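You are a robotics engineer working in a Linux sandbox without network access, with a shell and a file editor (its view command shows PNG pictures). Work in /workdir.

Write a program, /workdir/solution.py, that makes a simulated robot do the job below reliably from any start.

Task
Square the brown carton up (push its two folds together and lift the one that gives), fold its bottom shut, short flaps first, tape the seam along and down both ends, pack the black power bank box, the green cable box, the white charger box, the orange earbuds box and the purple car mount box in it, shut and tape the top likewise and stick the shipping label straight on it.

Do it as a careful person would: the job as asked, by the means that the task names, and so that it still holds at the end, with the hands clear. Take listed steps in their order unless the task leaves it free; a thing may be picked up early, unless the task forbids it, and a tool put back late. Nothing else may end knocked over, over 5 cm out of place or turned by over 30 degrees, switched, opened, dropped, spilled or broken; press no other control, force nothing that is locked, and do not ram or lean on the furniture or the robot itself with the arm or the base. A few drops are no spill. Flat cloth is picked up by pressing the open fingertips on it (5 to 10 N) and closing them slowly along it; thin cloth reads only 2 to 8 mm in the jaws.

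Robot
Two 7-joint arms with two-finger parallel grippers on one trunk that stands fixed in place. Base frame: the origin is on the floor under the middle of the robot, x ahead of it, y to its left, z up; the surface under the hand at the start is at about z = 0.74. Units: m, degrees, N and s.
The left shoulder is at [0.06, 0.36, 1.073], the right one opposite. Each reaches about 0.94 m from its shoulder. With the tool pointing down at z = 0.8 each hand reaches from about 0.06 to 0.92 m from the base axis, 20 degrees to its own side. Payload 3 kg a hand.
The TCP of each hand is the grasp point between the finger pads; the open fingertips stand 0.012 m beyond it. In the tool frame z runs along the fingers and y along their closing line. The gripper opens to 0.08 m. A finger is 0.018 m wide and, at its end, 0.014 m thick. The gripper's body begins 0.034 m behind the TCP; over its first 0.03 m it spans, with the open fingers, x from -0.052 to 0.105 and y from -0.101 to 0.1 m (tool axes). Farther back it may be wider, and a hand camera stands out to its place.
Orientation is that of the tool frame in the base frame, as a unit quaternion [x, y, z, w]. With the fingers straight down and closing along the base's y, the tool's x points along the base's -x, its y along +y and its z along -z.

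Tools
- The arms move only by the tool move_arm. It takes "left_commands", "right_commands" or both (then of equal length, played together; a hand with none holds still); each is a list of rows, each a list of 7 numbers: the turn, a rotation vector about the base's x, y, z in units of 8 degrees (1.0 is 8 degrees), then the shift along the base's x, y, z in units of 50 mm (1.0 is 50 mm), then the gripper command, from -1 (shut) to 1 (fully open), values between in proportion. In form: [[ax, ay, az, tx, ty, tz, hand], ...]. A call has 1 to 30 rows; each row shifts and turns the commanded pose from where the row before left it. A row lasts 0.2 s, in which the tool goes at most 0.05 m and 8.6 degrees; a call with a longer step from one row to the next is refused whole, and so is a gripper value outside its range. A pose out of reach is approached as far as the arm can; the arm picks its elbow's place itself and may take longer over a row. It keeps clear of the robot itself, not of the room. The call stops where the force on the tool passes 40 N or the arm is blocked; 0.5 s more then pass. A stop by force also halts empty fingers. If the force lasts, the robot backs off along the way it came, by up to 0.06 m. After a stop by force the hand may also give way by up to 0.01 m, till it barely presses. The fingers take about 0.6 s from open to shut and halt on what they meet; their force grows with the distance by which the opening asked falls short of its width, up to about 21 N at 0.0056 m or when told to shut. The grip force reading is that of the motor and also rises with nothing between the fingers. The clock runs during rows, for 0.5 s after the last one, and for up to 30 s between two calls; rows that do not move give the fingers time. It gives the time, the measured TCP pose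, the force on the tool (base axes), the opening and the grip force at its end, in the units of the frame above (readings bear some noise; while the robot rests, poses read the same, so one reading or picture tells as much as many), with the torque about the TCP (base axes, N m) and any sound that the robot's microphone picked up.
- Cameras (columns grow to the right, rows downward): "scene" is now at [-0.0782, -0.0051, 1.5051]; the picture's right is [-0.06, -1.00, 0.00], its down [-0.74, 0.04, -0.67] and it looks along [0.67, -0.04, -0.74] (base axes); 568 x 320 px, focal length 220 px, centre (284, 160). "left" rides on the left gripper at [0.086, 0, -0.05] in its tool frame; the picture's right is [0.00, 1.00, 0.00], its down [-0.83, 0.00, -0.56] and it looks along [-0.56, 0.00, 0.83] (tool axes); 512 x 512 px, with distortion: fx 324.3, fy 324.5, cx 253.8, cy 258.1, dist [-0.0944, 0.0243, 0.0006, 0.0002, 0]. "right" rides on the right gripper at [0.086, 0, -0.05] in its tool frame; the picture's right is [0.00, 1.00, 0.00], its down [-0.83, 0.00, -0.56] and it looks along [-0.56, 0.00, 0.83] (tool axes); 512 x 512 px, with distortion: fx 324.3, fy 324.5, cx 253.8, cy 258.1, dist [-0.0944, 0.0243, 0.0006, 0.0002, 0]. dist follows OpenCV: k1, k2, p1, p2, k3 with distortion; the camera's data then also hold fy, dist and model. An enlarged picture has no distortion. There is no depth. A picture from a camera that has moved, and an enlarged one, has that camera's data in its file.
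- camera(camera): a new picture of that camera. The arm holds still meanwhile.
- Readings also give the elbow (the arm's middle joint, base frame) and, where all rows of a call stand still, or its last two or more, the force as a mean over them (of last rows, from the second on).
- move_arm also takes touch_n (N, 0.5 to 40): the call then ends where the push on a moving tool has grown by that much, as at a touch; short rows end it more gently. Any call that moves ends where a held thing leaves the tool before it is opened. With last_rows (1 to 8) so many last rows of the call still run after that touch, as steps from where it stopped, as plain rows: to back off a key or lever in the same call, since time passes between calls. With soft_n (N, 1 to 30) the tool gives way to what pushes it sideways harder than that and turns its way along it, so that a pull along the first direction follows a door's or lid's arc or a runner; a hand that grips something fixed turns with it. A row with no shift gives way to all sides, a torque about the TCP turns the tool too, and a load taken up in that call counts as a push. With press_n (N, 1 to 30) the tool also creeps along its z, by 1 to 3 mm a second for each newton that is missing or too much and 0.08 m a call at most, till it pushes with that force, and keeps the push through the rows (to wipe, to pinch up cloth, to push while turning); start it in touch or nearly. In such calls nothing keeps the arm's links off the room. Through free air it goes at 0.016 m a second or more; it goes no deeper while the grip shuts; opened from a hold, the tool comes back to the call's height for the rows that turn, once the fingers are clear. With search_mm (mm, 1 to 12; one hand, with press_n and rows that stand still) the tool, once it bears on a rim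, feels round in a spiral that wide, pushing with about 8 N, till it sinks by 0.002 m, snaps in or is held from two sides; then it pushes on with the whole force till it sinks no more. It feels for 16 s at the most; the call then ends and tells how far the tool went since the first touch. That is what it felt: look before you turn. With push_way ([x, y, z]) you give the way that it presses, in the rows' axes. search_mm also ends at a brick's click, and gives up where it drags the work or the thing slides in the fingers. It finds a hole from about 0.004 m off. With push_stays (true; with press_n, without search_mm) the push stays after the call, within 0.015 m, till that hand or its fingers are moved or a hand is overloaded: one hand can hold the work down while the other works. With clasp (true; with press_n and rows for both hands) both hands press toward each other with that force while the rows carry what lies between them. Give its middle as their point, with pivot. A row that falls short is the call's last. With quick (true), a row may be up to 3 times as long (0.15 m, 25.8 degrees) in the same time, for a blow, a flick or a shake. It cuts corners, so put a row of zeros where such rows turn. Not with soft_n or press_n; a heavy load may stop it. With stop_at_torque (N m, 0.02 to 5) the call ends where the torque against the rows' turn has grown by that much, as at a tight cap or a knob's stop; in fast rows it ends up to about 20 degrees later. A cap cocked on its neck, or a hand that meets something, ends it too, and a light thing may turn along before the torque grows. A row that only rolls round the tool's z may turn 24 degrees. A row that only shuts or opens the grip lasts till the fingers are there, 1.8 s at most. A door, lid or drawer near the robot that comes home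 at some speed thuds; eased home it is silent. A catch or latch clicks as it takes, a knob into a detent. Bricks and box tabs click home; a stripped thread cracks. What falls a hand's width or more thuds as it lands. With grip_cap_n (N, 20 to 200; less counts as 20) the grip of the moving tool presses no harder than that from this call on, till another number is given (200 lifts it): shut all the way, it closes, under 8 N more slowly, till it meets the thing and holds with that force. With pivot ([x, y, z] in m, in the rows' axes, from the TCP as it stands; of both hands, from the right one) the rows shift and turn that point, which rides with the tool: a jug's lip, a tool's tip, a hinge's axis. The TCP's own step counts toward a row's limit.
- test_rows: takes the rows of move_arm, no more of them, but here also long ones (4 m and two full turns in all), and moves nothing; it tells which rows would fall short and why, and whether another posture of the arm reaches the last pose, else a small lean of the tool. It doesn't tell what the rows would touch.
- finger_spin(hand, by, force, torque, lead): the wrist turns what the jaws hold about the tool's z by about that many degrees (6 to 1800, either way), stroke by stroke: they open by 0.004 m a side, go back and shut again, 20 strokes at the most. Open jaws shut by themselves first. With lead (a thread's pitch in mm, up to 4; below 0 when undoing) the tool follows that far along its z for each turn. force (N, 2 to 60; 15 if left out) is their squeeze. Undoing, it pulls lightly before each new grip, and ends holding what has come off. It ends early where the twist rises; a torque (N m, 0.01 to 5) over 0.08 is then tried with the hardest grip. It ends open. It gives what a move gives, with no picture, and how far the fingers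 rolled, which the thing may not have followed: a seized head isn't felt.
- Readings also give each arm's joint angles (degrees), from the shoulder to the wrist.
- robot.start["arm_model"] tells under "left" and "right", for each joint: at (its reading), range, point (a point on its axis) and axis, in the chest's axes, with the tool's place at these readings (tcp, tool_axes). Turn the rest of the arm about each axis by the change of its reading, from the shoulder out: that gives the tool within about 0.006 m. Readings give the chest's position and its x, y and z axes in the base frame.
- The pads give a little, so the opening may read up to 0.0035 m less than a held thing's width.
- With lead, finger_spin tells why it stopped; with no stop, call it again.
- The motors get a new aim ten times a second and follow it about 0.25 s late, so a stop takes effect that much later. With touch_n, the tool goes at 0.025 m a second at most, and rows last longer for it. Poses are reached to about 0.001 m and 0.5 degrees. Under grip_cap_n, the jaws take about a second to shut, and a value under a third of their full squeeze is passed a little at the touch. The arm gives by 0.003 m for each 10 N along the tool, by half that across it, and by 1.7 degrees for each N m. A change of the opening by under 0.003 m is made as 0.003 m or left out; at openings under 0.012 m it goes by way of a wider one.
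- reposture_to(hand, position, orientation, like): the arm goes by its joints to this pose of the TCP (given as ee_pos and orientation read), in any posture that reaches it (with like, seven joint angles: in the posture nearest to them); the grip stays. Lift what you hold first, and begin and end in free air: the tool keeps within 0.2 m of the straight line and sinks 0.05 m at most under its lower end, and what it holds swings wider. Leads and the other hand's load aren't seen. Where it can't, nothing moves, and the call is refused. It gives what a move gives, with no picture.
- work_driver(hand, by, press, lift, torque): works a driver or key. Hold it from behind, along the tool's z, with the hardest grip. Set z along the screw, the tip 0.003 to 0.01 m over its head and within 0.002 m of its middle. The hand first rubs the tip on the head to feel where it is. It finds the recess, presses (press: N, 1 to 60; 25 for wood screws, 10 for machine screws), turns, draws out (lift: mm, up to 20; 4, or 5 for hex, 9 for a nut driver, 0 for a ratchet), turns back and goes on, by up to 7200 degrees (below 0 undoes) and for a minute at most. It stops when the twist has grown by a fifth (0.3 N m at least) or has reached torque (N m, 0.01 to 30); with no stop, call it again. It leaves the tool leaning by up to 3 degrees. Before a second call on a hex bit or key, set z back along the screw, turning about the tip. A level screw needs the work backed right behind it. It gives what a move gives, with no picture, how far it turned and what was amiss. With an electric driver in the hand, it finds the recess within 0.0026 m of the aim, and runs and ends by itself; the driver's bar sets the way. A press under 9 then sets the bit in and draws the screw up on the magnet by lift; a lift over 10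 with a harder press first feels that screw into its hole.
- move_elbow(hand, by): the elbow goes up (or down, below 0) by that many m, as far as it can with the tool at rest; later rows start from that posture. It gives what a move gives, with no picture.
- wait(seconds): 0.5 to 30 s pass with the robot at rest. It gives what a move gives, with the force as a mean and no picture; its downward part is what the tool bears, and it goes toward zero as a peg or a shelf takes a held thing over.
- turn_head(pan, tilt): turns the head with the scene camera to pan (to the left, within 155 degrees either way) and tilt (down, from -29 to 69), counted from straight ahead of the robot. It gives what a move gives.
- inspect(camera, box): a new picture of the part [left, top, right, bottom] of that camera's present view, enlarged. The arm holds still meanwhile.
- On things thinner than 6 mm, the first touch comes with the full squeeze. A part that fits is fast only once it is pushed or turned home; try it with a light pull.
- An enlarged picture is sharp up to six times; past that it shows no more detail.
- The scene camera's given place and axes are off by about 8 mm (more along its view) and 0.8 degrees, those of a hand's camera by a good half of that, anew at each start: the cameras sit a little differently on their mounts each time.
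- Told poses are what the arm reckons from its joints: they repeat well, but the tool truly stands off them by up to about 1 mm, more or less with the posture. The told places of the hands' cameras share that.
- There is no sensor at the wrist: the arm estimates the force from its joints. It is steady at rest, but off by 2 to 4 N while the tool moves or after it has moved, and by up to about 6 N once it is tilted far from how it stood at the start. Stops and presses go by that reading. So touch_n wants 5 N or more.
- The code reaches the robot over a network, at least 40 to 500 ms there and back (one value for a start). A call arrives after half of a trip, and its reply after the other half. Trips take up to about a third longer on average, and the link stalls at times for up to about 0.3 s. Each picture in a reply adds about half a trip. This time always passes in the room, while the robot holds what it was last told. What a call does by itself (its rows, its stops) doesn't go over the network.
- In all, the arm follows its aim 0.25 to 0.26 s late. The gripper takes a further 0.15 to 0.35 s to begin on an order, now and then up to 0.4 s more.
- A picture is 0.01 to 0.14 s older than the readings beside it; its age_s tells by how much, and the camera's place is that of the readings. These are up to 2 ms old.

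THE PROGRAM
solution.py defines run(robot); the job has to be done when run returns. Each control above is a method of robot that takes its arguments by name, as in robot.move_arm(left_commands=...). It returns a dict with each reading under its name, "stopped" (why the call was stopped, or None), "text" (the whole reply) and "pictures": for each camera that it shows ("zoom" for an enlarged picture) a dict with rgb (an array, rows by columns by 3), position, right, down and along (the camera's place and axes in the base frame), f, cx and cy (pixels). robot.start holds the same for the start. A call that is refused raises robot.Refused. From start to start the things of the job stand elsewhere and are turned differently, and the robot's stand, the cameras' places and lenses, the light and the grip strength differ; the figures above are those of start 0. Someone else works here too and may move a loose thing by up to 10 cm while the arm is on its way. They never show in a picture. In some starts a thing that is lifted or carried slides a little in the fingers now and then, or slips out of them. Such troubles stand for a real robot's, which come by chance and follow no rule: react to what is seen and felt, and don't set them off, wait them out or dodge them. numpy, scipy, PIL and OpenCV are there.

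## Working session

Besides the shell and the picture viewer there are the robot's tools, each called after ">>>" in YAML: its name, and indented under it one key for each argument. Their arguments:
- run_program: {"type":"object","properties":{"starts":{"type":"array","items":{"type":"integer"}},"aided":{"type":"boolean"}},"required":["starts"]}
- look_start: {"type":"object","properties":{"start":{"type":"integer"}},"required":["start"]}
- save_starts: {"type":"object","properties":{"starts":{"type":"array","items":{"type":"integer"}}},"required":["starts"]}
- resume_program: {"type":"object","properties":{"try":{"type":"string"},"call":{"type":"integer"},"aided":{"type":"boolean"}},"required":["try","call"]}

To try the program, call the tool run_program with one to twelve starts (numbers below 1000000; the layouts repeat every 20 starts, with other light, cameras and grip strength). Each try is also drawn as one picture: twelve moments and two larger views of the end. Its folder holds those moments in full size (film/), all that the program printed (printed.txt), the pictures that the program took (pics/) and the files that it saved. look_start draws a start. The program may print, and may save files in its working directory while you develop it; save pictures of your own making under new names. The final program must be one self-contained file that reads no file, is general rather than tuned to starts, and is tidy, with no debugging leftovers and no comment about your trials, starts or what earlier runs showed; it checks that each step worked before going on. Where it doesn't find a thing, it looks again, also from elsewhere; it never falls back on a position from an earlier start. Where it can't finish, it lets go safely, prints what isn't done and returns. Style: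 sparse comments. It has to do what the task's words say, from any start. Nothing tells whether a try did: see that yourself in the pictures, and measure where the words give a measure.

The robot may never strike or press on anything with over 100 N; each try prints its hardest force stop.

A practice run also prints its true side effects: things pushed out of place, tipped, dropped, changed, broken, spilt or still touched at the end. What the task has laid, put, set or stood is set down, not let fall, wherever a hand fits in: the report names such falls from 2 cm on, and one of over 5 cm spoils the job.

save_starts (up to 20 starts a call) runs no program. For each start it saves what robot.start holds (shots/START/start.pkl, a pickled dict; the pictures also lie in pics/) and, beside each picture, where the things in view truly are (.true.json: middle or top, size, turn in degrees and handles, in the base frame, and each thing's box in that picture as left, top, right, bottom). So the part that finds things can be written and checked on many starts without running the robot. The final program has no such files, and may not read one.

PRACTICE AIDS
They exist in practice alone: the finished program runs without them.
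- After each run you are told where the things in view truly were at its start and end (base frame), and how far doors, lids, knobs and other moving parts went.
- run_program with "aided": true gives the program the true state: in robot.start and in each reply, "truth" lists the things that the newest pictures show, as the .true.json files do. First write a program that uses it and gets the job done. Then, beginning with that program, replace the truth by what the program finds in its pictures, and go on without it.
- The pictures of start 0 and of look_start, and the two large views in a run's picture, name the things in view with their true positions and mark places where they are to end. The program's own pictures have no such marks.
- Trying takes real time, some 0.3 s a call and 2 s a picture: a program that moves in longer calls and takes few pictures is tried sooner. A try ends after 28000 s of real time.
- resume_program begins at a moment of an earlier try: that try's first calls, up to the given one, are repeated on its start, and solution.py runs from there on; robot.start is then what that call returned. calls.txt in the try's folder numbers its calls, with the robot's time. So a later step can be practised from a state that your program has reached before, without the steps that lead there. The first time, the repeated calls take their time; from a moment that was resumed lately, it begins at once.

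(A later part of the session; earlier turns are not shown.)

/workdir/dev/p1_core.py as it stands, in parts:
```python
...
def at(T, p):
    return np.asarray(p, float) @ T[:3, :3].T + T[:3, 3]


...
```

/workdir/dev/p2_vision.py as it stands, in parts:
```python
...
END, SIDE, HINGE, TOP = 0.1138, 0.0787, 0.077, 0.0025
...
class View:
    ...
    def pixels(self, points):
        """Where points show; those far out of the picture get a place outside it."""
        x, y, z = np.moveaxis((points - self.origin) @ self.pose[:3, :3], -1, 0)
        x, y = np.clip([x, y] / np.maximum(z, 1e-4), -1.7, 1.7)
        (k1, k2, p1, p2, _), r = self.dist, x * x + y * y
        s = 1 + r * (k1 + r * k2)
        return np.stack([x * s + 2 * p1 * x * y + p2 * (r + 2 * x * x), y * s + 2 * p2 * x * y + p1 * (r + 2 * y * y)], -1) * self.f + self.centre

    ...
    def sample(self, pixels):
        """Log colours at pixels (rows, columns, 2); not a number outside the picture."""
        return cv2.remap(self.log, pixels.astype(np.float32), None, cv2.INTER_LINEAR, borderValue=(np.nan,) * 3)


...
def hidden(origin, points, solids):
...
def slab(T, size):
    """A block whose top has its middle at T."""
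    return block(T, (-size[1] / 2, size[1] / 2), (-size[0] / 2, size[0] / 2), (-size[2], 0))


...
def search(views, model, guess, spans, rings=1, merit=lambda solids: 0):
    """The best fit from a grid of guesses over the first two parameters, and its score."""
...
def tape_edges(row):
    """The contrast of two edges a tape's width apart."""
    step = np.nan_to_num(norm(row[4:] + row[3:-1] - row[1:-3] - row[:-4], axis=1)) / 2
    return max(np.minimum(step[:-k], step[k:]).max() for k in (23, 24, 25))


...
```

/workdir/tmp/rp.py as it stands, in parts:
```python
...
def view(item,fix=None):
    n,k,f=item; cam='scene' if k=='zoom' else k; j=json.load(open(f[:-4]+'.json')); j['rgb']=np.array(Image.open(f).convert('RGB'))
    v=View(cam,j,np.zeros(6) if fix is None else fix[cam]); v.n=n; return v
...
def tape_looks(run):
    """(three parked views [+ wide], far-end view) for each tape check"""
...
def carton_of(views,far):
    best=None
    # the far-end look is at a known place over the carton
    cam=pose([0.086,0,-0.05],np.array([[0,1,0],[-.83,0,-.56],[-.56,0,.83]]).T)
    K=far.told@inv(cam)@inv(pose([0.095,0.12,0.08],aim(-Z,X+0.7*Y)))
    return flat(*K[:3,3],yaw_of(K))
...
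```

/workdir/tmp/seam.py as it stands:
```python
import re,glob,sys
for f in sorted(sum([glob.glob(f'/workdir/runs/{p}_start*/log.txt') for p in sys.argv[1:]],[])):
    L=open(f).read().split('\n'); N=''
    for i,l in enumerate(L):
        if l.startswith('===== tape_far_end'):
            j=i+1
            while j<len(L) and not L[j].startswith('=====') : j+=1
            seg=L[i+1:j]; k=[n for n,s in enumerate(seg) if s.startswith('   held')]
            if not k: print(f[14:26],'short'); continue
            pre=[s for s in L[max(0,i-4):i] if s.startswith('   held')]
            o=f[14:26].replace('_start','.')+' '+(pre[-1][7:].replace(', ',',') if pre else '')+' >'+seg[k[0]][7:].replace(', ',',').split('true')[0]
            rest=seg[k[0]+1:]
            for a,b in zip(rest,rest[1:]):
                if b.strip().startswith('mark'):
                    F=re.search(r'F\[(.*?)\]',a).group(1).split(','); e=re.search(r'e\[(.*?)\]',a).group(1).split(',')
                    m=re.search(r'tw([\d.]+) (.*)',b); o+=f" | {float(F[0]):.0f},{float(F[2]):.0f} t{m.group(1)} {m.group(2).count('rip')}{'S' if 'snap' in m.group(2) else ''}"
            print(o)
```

```bash
cd /workdir; cat dev/p4_dev.py dev/p5_drill.py dev/build.py; cat tmp/mock.py
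```

```text
# ---- practice only: logging
import pickle, sys, time, traceback


def traced(name):
    def method(self, *a, **k):
        self.log('=====', name, getattr(a[0], 'name', '') if a else '', f'#{self.calls}', time.strftime('%H:%M:%S'))
        if name in ('square_up', 'shut_bottom', 'seal', 'flip', 'pack', 'shut_top', 'stick_label'):
            self.save(f'{self.calls}')
        self.stage = name
        try:
            return getattr(super(Logged, self), name)(*a, **k)
        except Exception as e:
            if not hasattr(e, 'told'):
                e.told = True
                self.log('   !!', name, repr(e)[:200], '' if isinstance(e, Stuck) else traceback.format_exc()[-900:])
            raise
    return method


class Logged(Job):
    def __init__(self, robot):
        self.calls, self.truth, self.stage, self.pics = 0, {}, '', []
        self.file = open('log.txt', 'a')
        self.note(robot.start)
        super().__init__(robot)

    def log(self, *a):
        print(*a, file=self.file, flush=True)

    def note(self, r):
        for t in r.get('truth') or []:
            self.truth[t['name']] = dict(t, call=self.calls)

    def save(self, name):
        d = {k: v for k, v in self.__dict__.items() if k not in ('robot', 'arms', 'file', 'mat', 'blank', 'gun', 'label', 'boxes', 'head', 'pics', 'now', 'box')}
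        pickle.dump((d, [t.place for t in (self.mat, self.blank, self.gun, self.label, *self.boxes)]), open(f'ck_{name}.pkl', 'wb'))

    def call(self, name, **kw):
        try:
            r = super().call(name, **kw)
        except Stuck as e:
            self.log('   !!', e)
            raise
        self.calls += 1
        self.note(r)
        if name in ('camera', 'inspect'):
            self.pics.append(dict(list(r['pictures'].values())[0], cam=kw['camera']))
        if name == 'reposture_to':
            self.log(f'#{self.calls} repose', kw['hand'], np.round(kw['like']).astype(int).tolist(), np.round(self.joints(kw['hand'])).astype(int).tolist(), r['stopped'])
        extra = {k: str(v)[:150] for k, v in r.items() if not k.startswith(('left_', 'right_', 'chest', 'head', 'left joints', 'right joints', 'stopped in', 'stops so'))
                 and k not in ('time', 'text', 'pictures', 'truth', 'heard', 'camera', 'zoom') and v}
        if extra:
            self.log('   extra', extra)
        if r.get('heard') and not set(r['heard'].replace(',', ' ').split()) <= {'rip', 'snap'}:
            self.log(f"   !! #{self.calls} heard {r['heard']}")
        return r

    def move(self, left=None, right=None, **kw):
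        ways = {h: w[-1] if isinstance(w, list) else w for h, w in zip(HANDS, (left, right)) if w is not None}
        for h in kw.get('grip') or {}:
            ways.setdefault(h, self.cmd[h])
        idle, failed = dict(self.idle), True
        try:
            super().move(left, right, **kw)
            failed = False
        finally:
            f = sys._getframe(1)
            while f.f_code.co_name in ('pairs', 'one', 'go', 'grip', 'track', 'move'):
                f = f.f_back
            o = f"#{self.calls} t{self.now['time']:.0f} {f.f_code.co_name}:{f.f_lineno}"
            for h, goal in ways.items():
                T = self.tcp(h)
                e = np.round((T - goal)[:3, 3] * 1000).astype(int)
                F = np.array(self.now[h + '_contact_force']) - idle[h]
                o += f" | {h[0]} {np.round(T[:3, 3], 3).tolist()} e{e.tolist()} {apart(T, goal)[1]:.0f}d F{np.round(F, 1).tolist()} g{self.gap(h) * 1000:.1f}"
                if 'grip_cap_n' in kw:
                    o += f" N{self.now[h + '_grasp_force']}"
                if kw.get('free') or failed:
                    o += ' q' + str(np.round(self.joints(h)).astype(int).tolist())
            if self.stage == 'open_blank' and self.true('brown carton left wall', 2):
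                o += f" tube {self.true('brown carton left wall', 2).get('now')}"
            self.log(o.replace(', ', ','), self.heard.strip())

    def track(self, *marks, **kw):
        heard = super().track(*marks, **kw)
        self.log(f"      mark {np.round(self.mark, 4).tolist()} M{self.now['right_moment'][1]} tw{self.twist():.1f} {heard}")
        return heard

    def look(self, *hands, **kw):
        first, self.pics = self.calls, []
        views = super().look(*hands, **kw)
        f = sys._getframe(1)
        pickle.dump(dict(tag=f.f_code.co_name, stage=self.stage, pics=self.pics, truth={n: t for n, t in self.truth.items() if t['call'] > first},
                         tcp={h: self.tcp(h) for h in HANDS}, joints={h: self.joints(h) for h in HANDS}, gap={h: self.gap(h) for h in HANDS},
                         fix=self.fix, guess=getattr(self, 'K', None), flaps=list(getattr(self, 'flaps', [])), held=getattr(self, 'held', None),
                         droop=getattr(self, 'droop', None), places={t.name: t.place for t in (self.mat, self.blank, self.gun, self.label, *self.boxes)}),
                    open(f'rec_{first:03d}_{f.f_code.co_name}.pkl', 'wb'))
        return views

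    def true(self, name, since=8):
        t = self.truth.get({'flat carton': 'brown carton', 'tape gun': 'red tape gun', 'label': 'shipping label', 'mat': 'picking mat'}.get(name, name))
        return t if t and t['call'] > self.calls - since else None

    def tell(self, thing, since=8):
        t, T = self.true(thing.name, since), thing.place
        if T is None:
            return f'{thing.name} none'
        o = f'{thing.name.split()[0]} {np.round(T[:2, 3], 3).tolist()} {yaw_of(T):.0f} s{getattr(thing, "score", 0):.2f}'
        if t:
            o += f" err {np.round((T[:2, 3] - t['centre'][:2]) * 1000).astype(int).tolist()} {(yaw_of(T) - t['yaw'] + 45) % 90 - 45:.1f} t{t['tilt']}"
        return o.replace(', ', ',')

    def take_stock(self, views):
        try:
            super().take_stock(views)
        finally:
            for t in (self.mat, self.blank, self.gun, self.label, *self.boxes):
                self.log('   stock', self.tell(t, 99))
            self.log('   stock', getattr(self, 'edge', None), getattr(self, 'bound', None))

    def see(self, thing, *hands, **kw):
        old = thing.place
        try:
            return super().see(thing, *hands, **kw)
        finally:
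            self.log('   saw', self.tell(thing), '' if close(old, thing.place, 0.015, 8) else '!! moved %.3f %.0f' % apart(old, thing.place))

    def is_still_there(self, thing, h):
        ok = super().is_still_there(thing, h)
        self.log('   still', self.tell(thing), '' if ok else '!! no')
        return ok

    def see_tube(self, T):
        found = super().see_tube(T)
        self.log('   tube', np.round((found - T)[:2, 3], 4), round(yaw_of(found) - yaw_of(T), 1))
        return found

    def see_carton(self, *a, **k):
        old, first = self.K, self.calls
        views = super().see_carton(*a, **k)
        o = f'   carton {np.round(self.K[:2, 3], 3).tolist()} {yaw_of(self.K):.1f} flaps {np.round(self.flaps).astype(int).tolist()} looks {len(views)}'
        seen = {n: t for n, t in self.truth.items() if t['call'] > first}
        if 'brown carton inside' in seen:
            t = seen['brown carton inside']
            D = inv(flat(*t['top'][:2], 0, (t['yaw'] + 90) % 180 - 90)) @ self.K
            o += f' err {np.round(D[:2, 3] * 1000).astype(int).tolist()} {yaw_of(D):.1f}'
        flaps = [None] * 4
        for n, f in seen.items():
            if n.endswith('flap') and ('bottom' in n) == (self.K[2, 3] > 0.88):
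                c = at(inv(self.K), f.get('centre', f.get('top')))
                flaps[(0 if c[1] > 0 else 1) if 'back' in n or 'front' in n else (2 if c[0] < 0 else 3)] = round(f['now'])
        self.log((o + (f' true {flaps}' if seen else '')).replace(', ', ','), '' if close(old, self.K, 0.02, 6) else '!! moved %.3f %.0f' % apart(old, self.K))
        return views

    def see_held_gun(self):
        super().see_held_gun()
        o, t = f'   held {np.round(self.held * 1000, 1).tolist()} {self.droop:.1f}', self.true('tape gun', 3)
        if t:
            T, c, h = self.tcp('right'), np.array(t['centre']), np.array(t['handles'][0])
            v = T[:3, 1]
            u = unit(c - h - 0.0164 * v)
            for _ in range(3):
                v = unit(v - u * (u @ v))
                u = unit(c - h - 0.0164 * v)
            v = unit(v - u * (u @ v))
            g = inv(pose(c, np.column_stack([u, v, np.cross(u, v)]))) @ T
            o += f' true {np.round(g[:3, 3] * 1000, 1).tolist()} {np.degrees(np.arcsin(g[0, 2])):.1f}'
        self.log(o)

    def sees_inside(self, box):
        ok, t = super().sees_inside(box), self.true(box.name)
        self.log('   inside', box.colour, '' if ok else '!! no',
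                 (np.round(at(inv(self.K), t['centre']) + 0.095 * Z, 3).tolist(), round(t['yaw'] - yaw_of(self.K)), t['tilt']) if t else '')
        return ok

    def see_tape(self):
        shut, spots = super().see_tape()
        self.log('   tape', shut, ''.join('.x'[int(k)] for k in spots), '' if all(spots) else '!!')
        return shut, spots

    def see_held_label(self, S):
        off, t = super().see_held_label(S), self.true('label')
        self.log('   label off', np.round(off[:2, 3], 3), round(yaw_of(off), 1), (np.round(at(inv(S), t['centre']), 3), round(t['yaw'] + 90 - yaw_of(S), 1)) if t else '')
        return off

    def find(self, thing, h):
        try:
            return super().find(thing, h)
        finally:
            if thing is self.gun:
                t = self.true('tape gun')
                self.log('   gun', np.round(thing.place[:3, 3], 3).tolist(), round(yaw_of(thing.place)), 'roll', Gun.roll(thing.place), round(getattr(thing, 'score', 0), 2),
                         t and (t['centre'], t['handles'], t['tilt']))


for _name in ('sort_out regrip right_gun fetch_back start_over survey square_up open_blank shut_bottom fold_shorts fold_longs seal take_gun tape_far_end make_room tape_near_end stow_gun '
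              'flip splay pack shut_top unsplay take_label stick_label let_go step_back').split():
    setattr(Logged, _name, traced(_name))
_take = Thing.take


def _scored(self, place, score):
    self.score = score
    return _take(self, place, score)


Thing.take, Job = _scored, Logged


# ---- practice only: made-up mishaps
class Drill(Logged):
    def __init__(self, robot):
        super().__init__(robot)
        self.rng = np.random.default_rng(int(self.head.rgb.astype(int).sum()))
        self.jam = self.rng.random() < 0.6
        names = self.rng.permutation(['black', 'green', 'white', 'orange', 'purple']).tolist()
        self.tip = set(names[:2])
        self.lose = {c: int(self.rng.integers(3)) for c in self.rng.permutation(['black', 'green', 'orange'])[:1]}
        self.drop, self.carries, self.box = (0, 0), 0, None

    def pairs(self, make, *way, **k):
        super().pairs(make, *way, **k)
        if make.__name__ == 'folds' and way == ((38, 17),) and self.jam:
            self.jam = False
            self.log('   !! DRILL jam')
            raise Stuck('drill')

    def slip(self, h, gap):
        self.grip(**{h: gap}, rest=5)
        self.grip(**{h: 0}, rest=2)
        raise Stuck('drill')

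    def carry(self, goal):
        self.carries += 1
        n, t = self.drop
        kind = 'back' if sys._getframe(1).f_code.co_name == 'return_gun' else 'stand' if self.carries == 1 else 'far'
        if kind != n:
            return super().carry(goal)
        self.drop = (0, 0)
        super().carry(between(self.cmd['right'], goal, t))
        self.log('   !! DRILL drop', n, t)
        self.slip('right', 0.05)

    def pack(self, box):
        self.box = box
        try:
            super().pack(box)
        except Stuck as e:
            self.log('   !! DRILL gave up', e)
            self.let_go()
        self.box = None

    def go(self, left=None, right=None, **k):
        box = self.box
        if box and box.colour in self.tip and sys._getframe(1).f_code.co_name == 'fetch' and self.holds('left', box.size[0]):
            self.tip.discard(box.colour)
            T = shifted(self.cmd['left'], 0.05 * Z)
            s = np.sign(self.mat.place[1, 3] - T[1, 3]) * np.sign(box.place[0, 0])
            for a in (s * 56, -s * 56):
                G = about(T[:3, 3], box.place[:3, 0], a) @ T
                if self.arms['left'].solve(G, self.joints('left'))[1] < 0.002:
                    self.move([T, G])
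                    break
            self.log('   !! DRILL tip', box.colour)
            self.slip('left', 0.08)
        super().go(left, right, **k)

    def move(self, left=None, right=None, **k):
        super().move(left, right, **k)
        box = getattr(self, 'box', None)
        if box and box.colour in self.lose and sys._getframe(1).f_code.co_name == 'stow' and self.opening['left'] == 0:
            self.lose[box.colour] -= 1
            if self.lose[box.colour] < 0:
                del self.lose[box.colour]
                self.log('   !! DRILL lose', box.colour)
                self.slip('left', box.size[0] + 0.008)

    def gun_drill(self):
        self.log('===== gun_drill')
        self.fetch_back()
        for kind in self.rng.permutation(['stand', 'far', 'back'])[:2]:
            self.carries, self.drop = 0, (kind, float(self.rng.choice([0.4, 0.7, 1] if kind != 'back' else [0, 0.3, 0.6])))
            with suppress(Stuck):
                persist(self.take_gun, self.start_over, 3)
            self.stow_gun()
            self.log('   !! drill end', self.tell(self.gun, 12), np.round(apart(self.gun.place, self.gun.home), 3))
        self.drop = (0, 0)
        self.withdraw('left')
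        self.see_carton()

    def steps(self):
        steps = super().steps()
        return steps[:4] + [('drill', self.gun_drill)] + steps[4:-2]


Job = Drill
import sys
parts=[open(f'/workdir/dev/{p}.py').read() for p in ('p1_core','p2_vision','p3_job')]
strip=lambda s:s.split('\n',2)[2]
p2,p3=strip(parts[1]),strip(parts[2])
c2,r2=p2.split('\n\n\n',1); c3,r3=p3.split('\n\n\n',1)
head,r1=parts[0].split('\n\n\n',1)
s=head+'\n\n'+c2+'\n'+c3+'\n\n\n'+r1+'\n\n'+r2+'\n\n'+r3
if 'dev' in sys.argv: s+=open('/workdir/dev/p4_dev.py').read()
if 'drill' in sys.argv: s+=open('/workdir/dev/p5_drill.py').read()
open('/workdir/solution.py','w').write(s); compile(s,'s','exec'); print(len(s.split('\n')),'lines')
import sys,pickle,random,os; sys.path.insert(0,'/workdir'); os.chdir('/tmp')
import solution as S
from solution import *
s0=pickle.load(open('/workdir/shots/0/start.pkl','rb'))
P=float(sys.argv[1])
class R:
    class Refused(Exception): pass
    def __init__(s):
        s.start=s0; s.now={k:v for k,v in s0.items() if k not in('pictures','text')}; s.n=0; s.rows=0
        s.arms={h:Arm(s0['arm_model'][h],pose(s0['chest position'],np.array(s0['chest axes']).T)) for h in HANDS}
    def put(s,h,T,seed=None):
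        s.now[h+'_ee_pos']=T[:3,3].tolist(); s.now[h+'_orientation']=Rotation.from_matrix(T[:3,:3]).as_quat().tolist()
        q,m=s.arms[h].solve(T,s.now[h+'_joint angles'] if seed is None else seed); s.now[h+'_joint angles']=q.tolist()
        if m>.004 and not P: print('unreach',h,T[:3,3].round(3),round(m,3),q.round(),s.arms[h].posture(T).round(),s.arms[h].reaches(T),[f.name for f in __import__('traceback').extract_stack()][-7:-3])
    def move_arm(s,**k):
        s.n+=1; s.now=dict(s.now,stopped=None,heard='rip' if random.random()>P*10 else None)
        assert len({len(k[h+'_commands']) for h in HANDS if h+'_commands' in k})==1
        for h in HANDS:
            T=pose(s.now[h+'_ee_pos'],Rotation.from_quat(s.now[h+'_orientation']).as_matrix())
            for i,r in enumerate(k.get(h+'_commands',[])):
                assert norm(r[3:6])<=1.0001 and norm(r[:3])<=1.075 and abs(r[6])<=1,r
                T=pose(T[:3,3]+np.array(r[3:6])*.05,Rotation.from_rotvec(np.array(r[:3])*8,degrees=True).as_matrix()@T[:3,:3]); s.now[h+'_finger_gap']=(r[6]+1)*.04
                if i%5==4: s.put(h,T)
            if h+'_commands' in k: s.put(h,T)
        if random.random()<P: s.now['stopped']='mock'
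        return s.now
    def reposture_to(s,hand,position,orientation,like):
        s.now=dict(s.now); s.put(hand,pose(position,Rotation.from_quat(orientation).as_matrix()),like); return s.now
class M(S.Job):
    def look(s,*a,**k): return []
    def take_stock(s,v):
        s.edge=e=float(os.environ.get('E',.38)); d=float(os.environ.get('D',.05)); s.bound=.19+d; s.lane=np.clip(0,s.bound-.27,s.bound-.21)
        s.mat.place=flat(e+.205,.305+d,.748,0); s.blank.place=flat(e+.16,.04+d,.74,5); s.gun.home=s.gun.place=flat(e+.2,-.33+d,.769,8); s.label.place=flat(e+.2,-.5+d,.815,0)
        for b,(x,y) in zip(s.boxes,((.11,.25),(.2,.36),(.23,.25),(.31,.36),(.33,.25))): b.home=b.place=flat(e+x,y+d,.748+b.size[2],random.choice((0,180)))
    def see(s,t,*a,**k):
        if random.random()<P*3: raise Stuck('unseen')
        return t.place
    def find(s,t,h):
        if t is s.gun and random.random()<P*20:
            roll,pitch,hh=random.choice(Gun.RESTS); t.place=flat(s.gun.home[0,3]+.03,s.gun.home[1,3]+.04,TABLE+hh,random.uniform(-60,60))@pose(R=turn(Y,-pitch)@turn(X,roll))@pose([.06,.0165,0])
        elif t is s.gun and s.gun.place[2,2]<.999: t.place=s.gun.home
        return s.see(t)
    def is_still_there(s,*a): return random.random()>P*10
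    def scan(s,h,c): return [],0,0
    def see_tube(s,T): return T
    def see_carton(s,*e,**k): s.flaps=list(np.r_[e,s.flaps[len(e):]]); return []
    def see_held_gun(s): s.droop=5 if random.random()<.3 else -9
    def sees_inside(s,*a): return random.random()>P*10
    def see_tape(s):
        s.go(s.K @ pose([0.095, 0.12, 0.08], aim(-Z, X + 0.7 * Y)), over=s.K[2, 3] + 0.16); s.park('left')
        return random.random()>P*30,[random.random()>P*40]*4
    def see_held_label(s,S): return pose()
    def see_stuck_label(s,S): pass
    def holds(s,h,w): return s.opening[h]==0 and random.random()>P*5
    def bear(s,h,T,*a): s.one(h,T)
    def squeeze(s,a): return 9
    def load(s,h): return np.array([0,0,10 if random.random()>.3 else 0])
S.Job=M
S.Box.within=lambda b,*a: (flat(.6,.33,.748+b.size[2],random.uniform(-90,90)),1+random.random())
for seed in range(int(sys.argv[2])):
    random.seed(seed); r=R(); S.run(r); print(seed,r.n)
```

```bash
cd /workdir; python3 tmp/seam.py 093 094 | cut -c1-200
```

```text
093.104  [-42.7,-16.5,3.5] -7.1 true [-43.0,-17.0,1.1] -6.8 > [-44.8,-16.5,3.0] -5.3  | 0,9 t0.0 0 | -0,8 t0.0 1 | -1,9 t0.6 2 | -1,1 t0.0 0
093.104  [-42.8,-16.5,3.9] -7.9 true [-43.7,-17.4,1.7] -7.2 > [-44.6,-16.5,2.5] -6.2  | 1,8 t0.0 0 | 2,8 t0.0 1 | 2,7 t1.6 2 | -1,0 t0.0 1
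093.120  [-32.4,-16.5,1.8] -13.7 true [-34.7,-16.6,1.8] -13.9 > [-36.0,-16.5,3.1] -10.8  | 0,6 t0.0 0 | 1,6 t1.0 1 | -1,8 t1.9 2 | -1,-1 t0.0 0
093.120  [-32.9,-16.5,0.4] -13.0 true [-33.9,-16.2,0.9] -13.6 > [-39.3,-16.5,1.6] -9.2  | 1,1 t0.0 0 | 3,7 t0.0 0 | 2,8 t0.0 2 | 1,-2 t0.0 0
093.121  [-37.1,-16.5,1.6] -17.3 true [-35.9,-17.6,0.7] -17.3 > [-37.7,-16.5,1.2] -13.7  | 0,7 t0.0 0 | -0,4 t1.3 1 | 2,7 t1.9 2 | -1,0 t0.0 0
093.121  [-37.4,-16.5,0.2] -17.8 true [-37.0,-18.3,-0.1] -16.8 > [-42.3,-16.5,-1.2] -14.1  | -0,2 t0.0 0 | 2,5 t0.0 0 | 1,5 t1.3 2 | -1,1 t0.0 0
093.125  [-41.8,-16.5,1.9] -12.7 true [-40.9,-16.9,2.3] -13.1 > [-43.7,-16.5,3.1] -11.6  | 1,6 t0.0 0 | -1,6 t0.6 1 | -0,8 t1.3 2 | -1,0 t0.0 0
093.125  [-41.7,-16.5,2.9] -15.0 true [-40.5,-16.4,1.9] -13.9 > [-41.7,-16.5,2.0] -14.2  | 0,8 t0.0 1 | -1,8 t1.3 1 | -0,9 t1.9 2 | -2,-1 t0.0 0
093.126  [-34.6,-16.5,1.7] -14.1 true [-34.4,-17.1,0.7] -13.7 > [-39.5,-16.5,2.5] -12.2  | 0,2 t0.0 0 | 2,7 t0.0 1 | 1,7 t0.6 2 | 0,-0 t0.0 0
093.126  [-33.6,-16.5,1.7] -14.8 true [-35.1,-16.9,0.9] -14.0 > [-39.5,-16.5,2.8] -10.8  | 0,4 t0.0 0 | 2,7 t0.0 0 | -0,7 t0.0 2 | 0,1 t0.0 0
093.128  [-39.9,-16.5,2.4] -18.3 true [-40.3,-16.9,1.9] -17.3 > [-45.3,-16.5,2.5] -17.1  | 0,3 t0.0 0 | 0,7 t0.0 1 | -1,11 t0.0 2 | -2,0 t0.0 0
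093.128  [-46.6,-16.5,2.5] -10.8 true [-42.6,-17.8,1.1] -10.3 > [-47.1,-16.5,3.0] -10.0  | -0,4 t0.0 0 | 0,8 t0.0 0 | -0,9 t0.0 2 | -1,1 t0.0 0
093.132  [-36.5,-16.5,0.4] -17.3 true [-36.2,-16.8,-0.5] -16.6 > [-37.2,-16.5,-0.8] -13.7  | 1,8 t0.0 0 | 2,6 t1.3 1 | 2,7 t2.9 2 | -0,-1 t0.0 0
093.132  [-41.1,-16.5,0.1] -16.6 true [-35.9,-17.7,-0.8] -15.7 > [-37.6,-16.5,-1.5] -12.6  | 1,7 t0.0 1 | 1,8 t0.6 1 | 2,8 t2.3 2 | 0,-0 t0.0 0
093.133  [-34.3,-16.5,1.3] -14.7 true [-35.0,-16.9,0.1] -14.7 > [-36.3,-16.5,0.7] -11.3  | 1,7 t0.0 0 | -0,7 t1.0 1 | 0,7 t1.9 2 | 0,0 t0.0 0
093.133  [-34.1,-16.5,1.4] -14.2 true [-34.8,-16.8,0.7] -13.2 > [-39.8,-16.5,1.0] -9.5  | 1,3 t0.0 0 | 2,7 t0.0 1 | 1,10 t1.0 2 | 0,1 t0.0 0
093.134  [-41.6,-16.5,3.3] -15.2 true [-41.4,-17.0,1.7] -14.8 > [-45.7,-16.5,2.9] -15.2  | -2,1 t0.0 0 | -0,5 t0.0 1 | -0,7 t0.0 2 | -0,-4 t0.0 0
093.134  [-43.6,-16.5,4.4] -16.1 true [-40.4,-16.9,2.6] -15.1 > [-45.7,-16.5,4.8] -15.9  | -3,4 t0.0 0 | -1,6 t0.0 1 | 1,8 t0.3 2 | -2,-2 t0.0 0
093.137  [-36.5,-16.5,0.4] -8.5 true [-35.7,-17.4,-0.2] -8.7 > [-39.7,-16.5,3.0] -8.2  | -0,5 t0.0 1 | 2,6 t0.0 1 | 0,8 t1.0 2 | -1,-2 t0.0 0
093.137  [-36.3,-16.5,0.6] -9.9 true [-36.3,-16.9,-1.0] -9.6 > [-37.4,-16.5,-0.8] -8.7  | 0,10 t0.0 0 | 2,8 t0.0 1 | 2,10 t1.6 2 | 1,-0 t0.0 0
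093.138  [-34.8,-16.5,1.2] -15.5 true [-35.6,-17.3,0.3] -14.5 > [-37.9,-16.5,1.7] -10.9  | 0,8 t0.0 0 | -1,6 t1.9 1 | 0,9 t1.9 2 | -3,1 t0.0 0
093.138  [-33.5,-16.5,-1.3] -14.7 true [-36.1,-16.8,-0.5] -15.2 > [-36.1,-16.5,-0.6] -11.7  | 1,8 t0.0 0 | 3,8 t1.9 1 | 1,6 t2.9 2 | 1,-1 t0.0 0
093.139  [-35.4,-16.5,-0.3] -11.1 true [-36.0,-17.0,0.9] -10.3 > [-38.3,-16.5,0.8] -8.2  | 2,6 t0.0 1 | -1,7 t0.0 1 | -0,8 t1.0 2 | -0,0 t0.0 0
093.139  [-35.1,-16.5,-0.6] -10.3 true [-35.3,-17.1,-0.1] -9.4 > [-40.3,-16.5,0.7] -7.1  | -0,1 t0.0 1 | 1,4 t0.0 0 | 2,5 t0.0 2 | -0,-2 t0.0 0
094.140  [-34.7,-16.5,1.6] -14.5 true [-34.9,-17.8,1.2] -13.7 > [-37.8,-16.5,2.5] -11.6  | 1,7 t0.0 1 | 1,9 t0.0 0 | 2,9 t0.6 2 | -0,0 t0.0 0
094.142  [-44.5,-16.5,4.6] -10.2 true [-46.1,-15.9,3.4] -9.4 > [-50.4,-16.5,5.1] -9.9  | 0,0 t0.0 0 | 0,4 t0.0 0 | 1,8 t0.0 2 | 0,1 t0.0 0
094.143  [-33.2,-16.5,-1.1] -12.0 true [-34.0,-16.6,-0.2] -12.0 > [-35.6,-16.5,0.5] -7.9  | 1,7 t0.0 0 | 2,6 t0.6 1 | 2,7 t1.6 2 | -1,-2 t0.0 0
094.144  [-50.1,-16.5,6.2] -12.3 true [-45.2,-16.1,4.3] -11.8 > [-46.3,-16.5,7.5] -11.2  | -0,6 t0.0 1 | -0,7 t1.3 1 | 0,6 t2.3 2 | -0,1 t0.0 0
094.145  [-36.2,-16.5,-0.2] -18.3 true [-36.8,-17.1,-0.9] -17.7 > [-38.8,-16.5,-0.1] -14.1  | 1,6 t0.0 0 | -1,7 t1.3 1 | -2,7 t2.6 2 | -1,-0 t0.0 0
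094.146  [-42.1,-16.5,1.1] -17.5 true [-35.8,-17.2,0.2] -16.8 > [-41.7,-16.5,2.2] -10.8  | -2,2 t0.0 0 | 0,6 t0.0 1 | 0,6 t1.0 2 | -1,-1 t0.0 0
094.147  [-33.4,-16.5,2.0] -5.3 true [-34.6,-17.1,-0.1] -4.7 > [-36.1,-16.5,2.0] -4.5  | 0,5 t0.0 1 | 0,6 t1.0 1 | 1,8 t1.9 2 | -0,-1 t0.0 0
094.148  [-40.9,-16.5,3.2] -15.1 true [-41.6,-16.7,0.9] -14.8 > [-47.2,-16.5,5.0] -11.2  | 0,2 t0.0 0 | 2,8 t0.0 0 | 3,9 t0.0 0 | 0,1 t0.0 0
094.148  [-37.9,-16.5,1.6] -8.0 true [-38.4,-17.3,0.6] -8.1 > [-44.1,-16.5,3.9] -5.3  | -1,3 t0.0 0 | 0,8 t0.0 1 | 2,8 t0.0 2 | -1,1 t0.0 0
094.149  [-45.2,-16.5,2.2] -7.8 true [-44.9,-16.5,0.1] -7.7 > [-51.4,-16.5,3.5] -7.6  | 1,1 t0.0 0 | 1,5 t0.0 1 | 1,4 t1.3 2 | 0,0 t0.0 0
094.150  [-34.8,-16.5,-0.1] -16.3 true [-35.6,-17.4,1.1] -16.6 > [-36.4,-16.5,-0.0] -14.6  | 0,5 t0.3 1 | -1,5 t1.9 1 | -2,6 t2.9 2 | 1,-2 t0.0 0
094.151  [-41.6,-16.5,4.4] -16.4 true [-42.0,-17.4,3.1] -15.8 > [-47.4,-16.5,8.2] -13.0  | -1,2 t0.0 0 | 0,6 t0.0 1 | 0,6 t0.0 2 | -2,-0 t0.0 0
```

```bash
cd /workdir; cat > tmp/seam2.py <<'E'
import re,glob,sys
for f in sorted(sum([glob.glob(f'/workdir/runs/{p}_start*/log.txt') for p in sys.argv[1:]],[])):
    L=open(f).read().split('\n'); N=''
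    for i,l in enumerate(L):
        if l.startswith('===== tape_near_end'):
            j=i+1
            while j<len(L) and not L[j].startswith('=====') : j+=1
            rest=L[i+1:j]
            pre=[s for s in L[max(0,i-4):i] if s.startswith('   held')]
            o=f[14:26].replace('_start','.')+' '+(pre[-1][7:].replace(', ',',') if pre else '')
            for a,b in zip(rest,rest[1:]):
                if b.strip().startswith('mark'):
                    F=re.search(r'F\[(.*?)\]',a).group(1).split(',')
                    m=re.search(r'tw([\d.]+) (.*)',b); o+=f" |{float(F[0]):.0f},{float(F[2]):.0f} {m.group(2).count('rip')}{'S' if 'snap' in m.group(2) else ''}"
            print(o)
E
python3 tmp/seam2.py 093 094 | cut -c1-170
```

```text
093.104  [-47.2,-16.5,2.2] -5.9 true [-45.3,-17.2,1.7] -6.0 |0,7 1 |1,6 3 |-4,4 0 |-2,-1 1 |-5,0 1 |-6,2 1 |-6,1 0 |-6,-0 0 |-5,-2 0 |-7,1 0S
093.104  [-44.0,-16.5,2.3] -6.6 true [-45.9,-17.1,1.9] -7.6 |-1,8 1 |2,8 4 |-4,-1 1 |-4,-1 0 |-5,0 1 |-7,1 2S |-6,-2 0 |-5,-0 0 |-6,-1 0 |-10,2 0S
093.120  [-36.0,-16.5,1.3] -10.4 true [-36.0,-16.3,2.3] -11.1 |1,6 1 |1,6 3 |-3,0 1 |-3,-2 0 |-4,-1 1 |-4,-2 1 |-6,-3 0 |-6,-2 0 |-4,-2 0 |-5,-1 0S
093.120  [-39.4,-16.5,1.2] -9.8 true [-37.0,-16.0,1.0] -9.9 |2,9 1 |3,9 4 |-3,6 1 |-2,1 1 |-4,2 1 |-6,2 2S |-5,2 0 |-4,2 0 |-3,1 0 |-6,3 0S
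093.121  [-35.8,-16.5,-0.4] -14.1 true [-37.8,-17.1,0.6] -14.9 |1,8 1 |-0,6 3 |-3,3 0 |-2,1 0 |-4,0 1 |-6,1 1 |-5,-2 0 |-5,-1 0 |-6,-1 0S
093.121  [-40.0,-16.5,-1.5] -13.8 true [-38.1,-17.6,-0.3] -13.7 |1,7 1 |2,6 3 |-1,4 1 |-0,1 0 |-2,1 1 |-5,1 2S |-4,-2 0 |-4,-0 0 |-4,-1 0 |-6,2 0S
093.125  [-47.9,-16.5,3.2] -12.0 true [-43.7,-16.4,3.0] -12.5 |2,2 0 |1,7 3 |-2,0 1 |-1,-0 1 |-1,-0 0 |-6,0 1 |-5,-0 0 |-4,-2 0 |-4,-1 0 |-4,2 0S
093.125  [-44.2,-16.5,2.8] -13.9 true [-42.1,-16.7,2.4] -14.1 |1,4 1 |2,6 3 |-2,3 1 |-3,-2 1 |-4,0 1 |-8,0 2S |-6,-2 0 |-6,-1 0 |-4,-1 0 |-6,-0 0S
093.126  [-37.7,-16.5,1.9] -11.5 true [-37.7,-16.6,1.1] -11.9 |1,8 1 |2,6 3 |-2,2 0 |-1,-0 0 |-2,1 2 |-6,1 1 |-5,0 0 |-3,-0 0 |-5,0 0 |-5,1 0S
093.126  [-35.9,-16.5,1.0] -11.1 true [-37.6,-16.7,1.2] -11.0 |1,8 1 |2,8 3 |-3,2 1 |-1,0 0 |-4,0 1 |-6,-0 2S |-4,-1 0 |-5,0 0 |-3,-1 0 |-4,0 0S
093.128  [-46.1,-16.5,1.2] -17.5 true [-42.9,-17.4,1.3] -17.5 |1,6 1 |1,8 4 |-3,4 1 |-2,-1 1 |-5,1 1 |-6,-1 1 |-5,-3 0 |-3,-1 0 |-7,-2 0 |-6,2 0S
093.128  [-47.6,-16.5,1.5] -10.3 true [-45.1,-17.1,2.1] -10.5 |-0,4 1 |0,9 4 |-3,6 1 |-3,0 1 |-6,1 1 |-9,1 2S |-7,-2 0 |-6,-0 0 |-6,-1 0 |-7,2 0S
093.132  [-35.9,-16.5,-1.6] -13.4 true [-37.7,-16.6,-0.7] -14.4 |0,8 1 |2,8 3 |-2,0 1 |-2,-1 0 |-4,0 1 |-7,1 1 |-7,-0 0 |-4,0 0 |-4,0 0 |-5,2 0S
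093.132  [-37.4,-16.5,-1.4] -12.4 true [-38.9,-16.7,-0.7] -12.5 |1,8 1 |2,8 3 |-1,1 0 |-2,0 0 |-3,1 1 |-6,2 2S |-5,-0 0 |-4,0 0 |-4,-0 0 |-5,-1 0S
093.133  [-37.2,-16.5,-0.2] -11.0 true [-36.7,-16.4,0.1] -11.3 |1,7 1 |0,6 3 |-3,2 0 |-3,1 1 |-5,-1 1 |-6,0 1 |-6,-0 0 |-5,-0 0 |-4,-1 0 |-6,0 0S
093.133  [-37.8,-16.5,0.3] -9.6 true [-37.1,-16.6,0.3] -9.9 |0,6 1 |1,8 3 |-2,3 1 |-1,0 1 |-2,0 1 |-6,3 2S |-4,-0 0 |-4,-0 0 |-2,-1 0 |-4,-0 0S
093.134  [-46.2,-16.5,2.8] -15.2 true [-43.8,-16.4,1.5] -14.8 |2,3 1 |3,6 3 |0,3 1 |-0,-1 1 |-2,3 1 |-4,-1 1 |-3,-4 0 |-4,0 0 |-5,-3 0 |-5,-1 0S
093.134  [-44.3,-16.5,4.2] -15.3 true [-42.6,-17.3,2.9] -16.2 |1,6 1 |-1,7 4 |-5,4 1 |-2,2 1 |-5,0 1 |-8,1 2S |-7,-1 0 |-6,-0 0 |-7,0 0 |-7,0 0S
093.137  [-38.5,-16.5,0.4] -7.7 true [-38.7,-16.8,0.3] -8.5 |1,8 1 |2,7 3 |-2,1 1 |-0,2 0 |-3,2 1 |-7,1 1 |-6,-0 0 |-5,-0 0 |-5,-1 0 |-7,1 0S
093.137  [-38.4,-16.5,-0.1] -8.3 true [-38.1,-17.1,-0.2] -8.6 |-1,8 1 |1,7 4 |-4,1 1 |-2,0 0 |-5,0 1 |-6,0 2S |-7,-2 0 |-6,-2 0 |-6,-2 0 |-7,-2 0S
093.138  [-35.5,-16.5,-0.2] -12.7 true [-37.6,-17.2,1.2] -13.1 |1,9 1 |2,8 3 |-2,1 0 |-2,1 0 |-4,1 1 |-5,1 1 |-5,1 0 |-4,1 0 |-5,2 0S
093.138  [-40.4,-16.5,-1.5] -11.7 true [-38.9,-17.5,0.3] -12.0 |1,7 1 |2,8 4 |-3,6 1 |-2,0 0 |-5,2 1 |-6,2 2S |-4,1 0 |-4,0 0 |-4,0 0 |-5,2 0S
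093.139  [-35.9,-16.5,-1.7] -9.5 true [-38.4,-16.6,0.3] -10.4 |2,9 1 |-1,8 4 |-5,1 1 |-4,-0 0 |-5,-0 1 |-5,1 1 |-7,-1 0 |-6,1 0 |-6,-1 0 |-7,1 0S
093.139  [-41.1,-16.5,-1.9] -8.3 true [-37.2,-16.7,0.4] -8.7 |-0,4 1 |3,8 4 |-2,7 1 |-1,0 1 |-3,2 1 |-7,0 2S |-4,1 0 |-3,-0 0 |-6,2 0 |-6,2 0S
094.140  [-35.2,-16.5,-0.0] -12.0 true [-36.2,-17.0,1.0] -13.1 |3,9 1 |5,6 4 |3,1 0 |2,-1 1 |-0,0 1 |-2,1 1 |-2,-2 0 |-3,0 0 |-1,0 0 |-3,-0 0S
094.142  [-48.3,-16.5,4.1] -9.3 true [-47.3,-16.2,3.0] -9.8 |-0,7 1 |1,7 4 |-3,2 0 |-2,1 0 |-4,0 1 |-4,0 1 |-3,0 0 |-3,-0 0 |-3,-0 0S
094.143  [-34.7,-16.5,-0.1] -8.2 true [-36.5,-16.8,-0.3] -9.1 |2,8 1 |2,6 3 |-2,2 1 |-2,-0 0 |-4,-0 1 |-6,1 1 |-4,-2 0 |-3,-0 0 |-3,0 0 |-7,2 0S
094.144  [-47.9,-16.5,6.8] -11.4 true [-47.4,-17.0,4.4] -11.9 |0,4 1 |-1,6 4 |-3,1 0 |-3,-2 0 |-4,-2 1 |-5,-1 1 |-3,-1 0 |-3,-2 0 |-4,-2 0S
094.145  [-40.0,-16.5,-1.9] -14.7 true [-38.6,-16.7,-0.5] -15.6 |0,7 1 |0,8 3 |-3,3 0 |-2,1 0 |-4,0 1 |-6,1 1 |-5,-2 0 |-6,-0 0 |-5,1 0 |-6,1 0S
094.146  [-38.9,-16.5,0.9] -13.0 true [-38.3,-16.8,0.5] -13.7 |1,8 1 |2,5 3 |-2,1 0 |-0,1 0 |-2,1 1 |-5,1 1 |-3,-1 0 |-1,0 0 |-5,0 0S
094.147  [-34.8,-16.5,0.4] -3.8 true [-35.8,-17.1,0.5] -4.3 |1,10 1 |0,8 3 |-2,2 0 |-2,0 0 |-3,1 1 |-6,3 1 |-5,1 0 |-4,1 0 |-4,0 0 |-5,1 0S
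094.148  [-40.5,-16.5,2.0] -7.0 true [-41.1,-17.1,1.7] -7.5 |1,7 1 |0,9 3 |-2,1 1 |-2,-1 0 |-6,0 1 |-7,-1 1 |-4,-2 0 |-3,-1 0 |-3,-0 0 |-7,1 0S
094.149  [-49.6,-16.5,1.9] -7.0 true [-48.6,-16.7,0.7] -7.0 |-0,8 1 |-1,4 3 |-3,3 0 |-2,-0 0 |-5,-0 1 |-6,1 1 |-4,-1 0 |-5,-1 0 |-4,-0 0 |-5,0 0S
094.150  [-37.6,-16.5,0.2] -14.4 true [-36.8,-17.5,0.2] -14.2 |-2,7 1 |-2,4 3 |-4,3 0 |-3,-0 1 |-6,2 1 |-6,1 1 |-5,0 0 |-6,-0 0 |-6,1 0 |-7,1 0S
094.151  [-42.1,-16.5,3.3] -14.8 true [-44.8,-17.1,3.6] -15.4 |1,9 1 |2,6 3 |-1,1 0 |-2,0 0 |-4,0 1 |-5,0 0 |-4,1 0 |-3,-1 0 |-5,-0 0S
```

```bash
cd /workdir/tmp; cat > ft.py <<'E'
from rp import *
def rowf(view,K,x,z,half):
    middle=np.array([x,0,z])
    if hidden(view.origin, at(K, [middle]), view.screens + [slab(K, (2 * SIDE, 2 * END - 0.004, 0.1))])[0]: return np.zeros((51,3))
    points = middle + np.linspace(-half, half, 7)[:, None, None] * (X if z > 0 else Z) + np.linspace(-0.05, 0.05, 51)[:, None] * Y
    return view.sample(view.pixels(at(K, points))).mean(0)
xs=np.linspace(-0.105,0.105,22)
for run in sys.argv[1:]:
    for vs,far in tape_looks(run):
        K=carton_of(vs,far); views=vs+[far]
        sc=[max(tape_edges(rowf(v,K,x,0.003,0.004)) for v in views) for x in xs]
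        op=[r[20:31].mean()-min(r[:6].mean(),r[-6:].mean()) for r in (rowf(vs[2],K,x,0.003,0.004) for x in xs)]
        print(run[-3:]+('B' if K[2,3]>.88 else 'T'),' '.join(f'{s*100:2.0f}' for s in sc),f'| min {min(sc)*100:.0f} open {min(op):.2f}')
E
python3 ft.py $(cd ../runs; ls -d 095_*)
```

```text
152B 54 32 36 38 43 40 44 43 47 47 49 52 52 55 67 59 61 65 66 66 64 62 | min 32 open -0.25
153B 66 28 26 28 31 37 39 42 45 46 48 49 50 55 64 58 62 63 62 62 65 57 | min 26 open -0.24
153T 115 29 36 34 33 33 37 38 42 47 50 52 54 56 68 59 60 59 60 60 58 46 | min 29 open -0.24
154B 96 39 41 43 46 46 48 50 52 51 55 57 57 58 68 57 63 60 62 61 63 62 | min 39 open -0.35
154T 141 38 41 43 44 47 50 52 54 56 57 59 59 60 70 58 64 62 62 62 60 49 | min 38 open -0.32
155B 53 38 37 39 41 43 44 44 45 47 48 49 51 52 49 51 54 55 57 58 59 46 | min 37 open -0.25
155T 103 33 36 38 37 39 43 47 48 50 51 53 54 56 52 54 57 59 60 61 62 67 | min 33 open -0.29
156B 40 36 34 37 38 38 42 45 47 48 52 53 54 54 59 59 62 65 64 66 64 59 | min 34 open -0.24
156T 122 39 40 38 38 39 39 42 45 50 53 57 58 55 69 60 63 60 62 62 61 40 | min 38 open -0.25
157B 70 31 34 36 41 43 44 46 47 49 50 51 50 54 68 56 59 60 65 60 62 63 | min 31 open -0.25
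157T 112 37 37 35 36 37 38 42 47 50 54 56 56 58 66 60 62 64 60 65 62 42 | min 35 open -0.24
158B 61 52 44 38 33 38 36 41 46 47 49 51 48 53 43 41 42 49 58 50 56 50 | min 33 open -0.21
158T 77 46 38 34 36 38 41 43 49 51 52 54 55 57 42 44 48 53 56 56 54 65 | min 34 open -0.30
159B 79 40 39 41 44 46 48 50 51 52 55 56 56 55 65 75 91 78 62 63 64 78 | min 39 open -0.36
159T 49 39 40 42 42 45 48 52 55 56 57 58 60 65 67 66 94 85 65 65 64 63 | min 39 open -0.26
160B 34 35 41 43 46 46 47 49 49 48 54 50 55 55 65 56 55 59 59 60 66 67 | min 34 open -0.40
160T 39 38 38 42 41 45 47 51 57 58 58 56 63 59 66 61 62 59 62 63 61 57 | min 38 open -0.26
161B 67 30 31 35 39 41 42 43 46 46 50 51 52 55 64 58 59 65 62 62 66 48 | min 30 open -0.25
161T 29 59 33 33 34 36 39 44 47 52 53 55 59 62 66 64 62 63 64 62 61 76 | min 29 open -0.24
162B 58 44 36 34 37 40 40 45 47 48 50 51 52 54 61 51 51 56 58 58 60 73 | min 34 open -0.31
162T 96 40 40 40 40 42 45 46 51 53 54 56 57 60 62 55 57 59 59 64 62 51 | min 40 open -0.26
163B 34 21 24 29 31 33 37 41 44 47 49 51 53 56 57 58 59 64 59 61 61 86 | min 21 open -0.41
163T 116 51 48 42 33 24 28 31 37 41 43 47 47 41 42 44 49 64 50  5 29 67 | min 5 open -0.33
```

```bash
cd /workdir/tmp; sed -i 's/^for run in sys.argv\[1:\]:/for run in sys.argv[1:]:/' ft.py; cat > ft2.py <<'E'
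from rp import *
def rowf(view,K,x,z,half):
    middle=np.array([x,0,z])
    if hidden(view.origin, at(K, [middle]), view.screens + [slab(K, (2 * SIDE, 2 * END - 0.004, 0.1))])[0]: return np.zeros((51,3))
    points = middle + np.linspace(-half, half, 7)[:, None, None] * (X if z > 0 else Z) + np.linspace(-0.05, 0.05, 51)[:, None] * Y
    return view.sample(view.pixels(at(K, points))).mean(0)
xs=np.linspace(-0.105,0.105,22)
for run in sys.argv[1:]:
    o=''
    for vs,far in tape_looks(run):
        K=carton_of(vs,far); views=vs+[far]
        sc=[max(tape_edges(rowf(v,K,x,0.003,0.004)) for v in views) for x in xs]
        w=[max(tape_edges(rowf(v,K,x,z,0.004)) for v in views) for x in (-END,END) for z in (-.015,-.033,-.045)]
        op=[r[20:31].mean()-min(r[:6].mean(),r[-6:].mean()) for r in (rowf(vs[2],K,x,0.003,0.004) for x in xs)]
        o+=run[-3:]+('B' if K[2,3]>.88 else 'T')+f' min {min(sc)*100:2.0f} open {min(op):.2f} walls '+' '.join(f'{s*100:2.0f}' for s in w)+'   '
    print(o)
E
python3 ft2.py $(cd ../runs; ls -d 093_* 094_* 095_*)
```

```text
104B min 37 open -0.23 walls 57 57 52 14 14 12   104T min 39 open -0.34 walls 47 46 47 16 14 16   
120B min 31 open -0.47 walls 44 36 36 14 17 16   120T min 27 open -0.45 walls 30 31 30 15 15 13   
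121B min 27 open -0.25 walls 27 24 26 20 24 23   121T min 26 open -0.24 walls 27 29 29 23 20 18   
125B min 29 open -0.24 walls 32 30 31 20 25 20   125T min 32 open -0.25 walls 33 33 33 24 23 17   
126B min 35 open -0.35 walls 49 50 49 17 15 13   126T min 35 open -0.28 walls 49 48 50 12 12 10   
128B min 28 open -0.39 walls 40 36 35 16 15 14   128T min 30 open -0.25 walls 31 33 33 18 16 16   
132B min 33 open -0.28 walls 30 31 36 14 17 16   132T min 32 open -0.41 walls 40 34 41 15 21 17   
133B min 41 open -0.24 walls 34 30 32 16 20 17   133T min 45 open -0.25 walls 36 37 35 18 20 18   
134B min 34 open -0.35 walls 45 37 40 12 15 13   134T min 43 open -0.31 walls 32 34 32 16 16 15   
137B min 27 open -0.24 walls 47 46 47 19 28 20   137T min 32 open -0.23 walls 45 44 47 21 20 14   
138B min 36 open -0.20 walls 49 51 52 14 12 14   138T min 32 open -0.29 walls 50 47 47 14 12 13   
139B min 35 open -0.36 walls 31 28 28 18 18 14   139T min 39 open -0.26 walls 35 37 40 12 12 10   
140B min 32 open -0.38 walls 43 36 38 15 16 12   

142B min 29 open -0.33 walls 42 41 41 11 12 12   
143B min 26 open -0.49 walls 47 34 35 16 17 16   
144B min 37 open -0.21 walls 47 47 45 18 15 14   
145B min 25 open -0.24 walls 28 29 28 17 22 26   
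146B min 38 open -0.42 walls 50 50 53 18 12 14   
147B min 33 open -0.45 walls 44 43 38 17 17 16   
148B min 27 open -0.45 walls 43 39 35 15 14 13   
149B min 37 open -0.47 walls 36 41 41 15 17 17   
150B min 34 open -0.35 walls 31 27 26 17 19 16   
151B min 31 open -0.23 walls 48 41 42 11 11 12   
152B min 32 open -0.25 walls 34 36 31 18 15 17   
153B min 26 open -0.24 walls 43 40  4 21 27 18   153T min 29 open -0.24 walls 40 41 42 27 24 19   
154B min 39 open -0.35 walls 40 36 37 15 17 16   154T min 38 open -0.32 walls 33 38 38 14 13 13   
155B min 37 open -0.25 walls 52 52 50 14 14 13   155T min 33 open -0.29 walls 27 26 24 11 10  9   
156B min 34 open -0.24 walls 40 41 40 21 20 13   156T min 38 open -0.25 walls 43 45 41 18 16 18   
157B min 31 open -0.25 walls 46 46 41 31 19 18   157T min 35 open -0.24 walls 41 43 44 24 24 19   
158B min 33 open -0.21 walls 58 55 53 14 13 12   158T min 34 open -0.30 walls 47 38 47 14 11 11   
159B min 39 open -0.36 walls 30 29 30 21 20 16   159T min 39 open -0.26 walls 30 31 32 14 14 13   
160B min 34 open -0.40 walls 45 40 41  9 11 12   160T min 38 open -0.26 walls 26 25 32 17 13 16   
161B min 30 open -0.25 walls 28 26 26 24 21 13   161T min 29 open -0.24 walls 25 28 29 19 17 15   
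162B min 34 open -0.31 walls 43 43 37 16 16 16   162T min 40 open -0.26 walls 27 24 29 11 11 11   
163B min 21 open -0.41 walls 50 41 36 17 17 18   163T min  5 open -0.33 walls 53 47 42 14 13 12   
```

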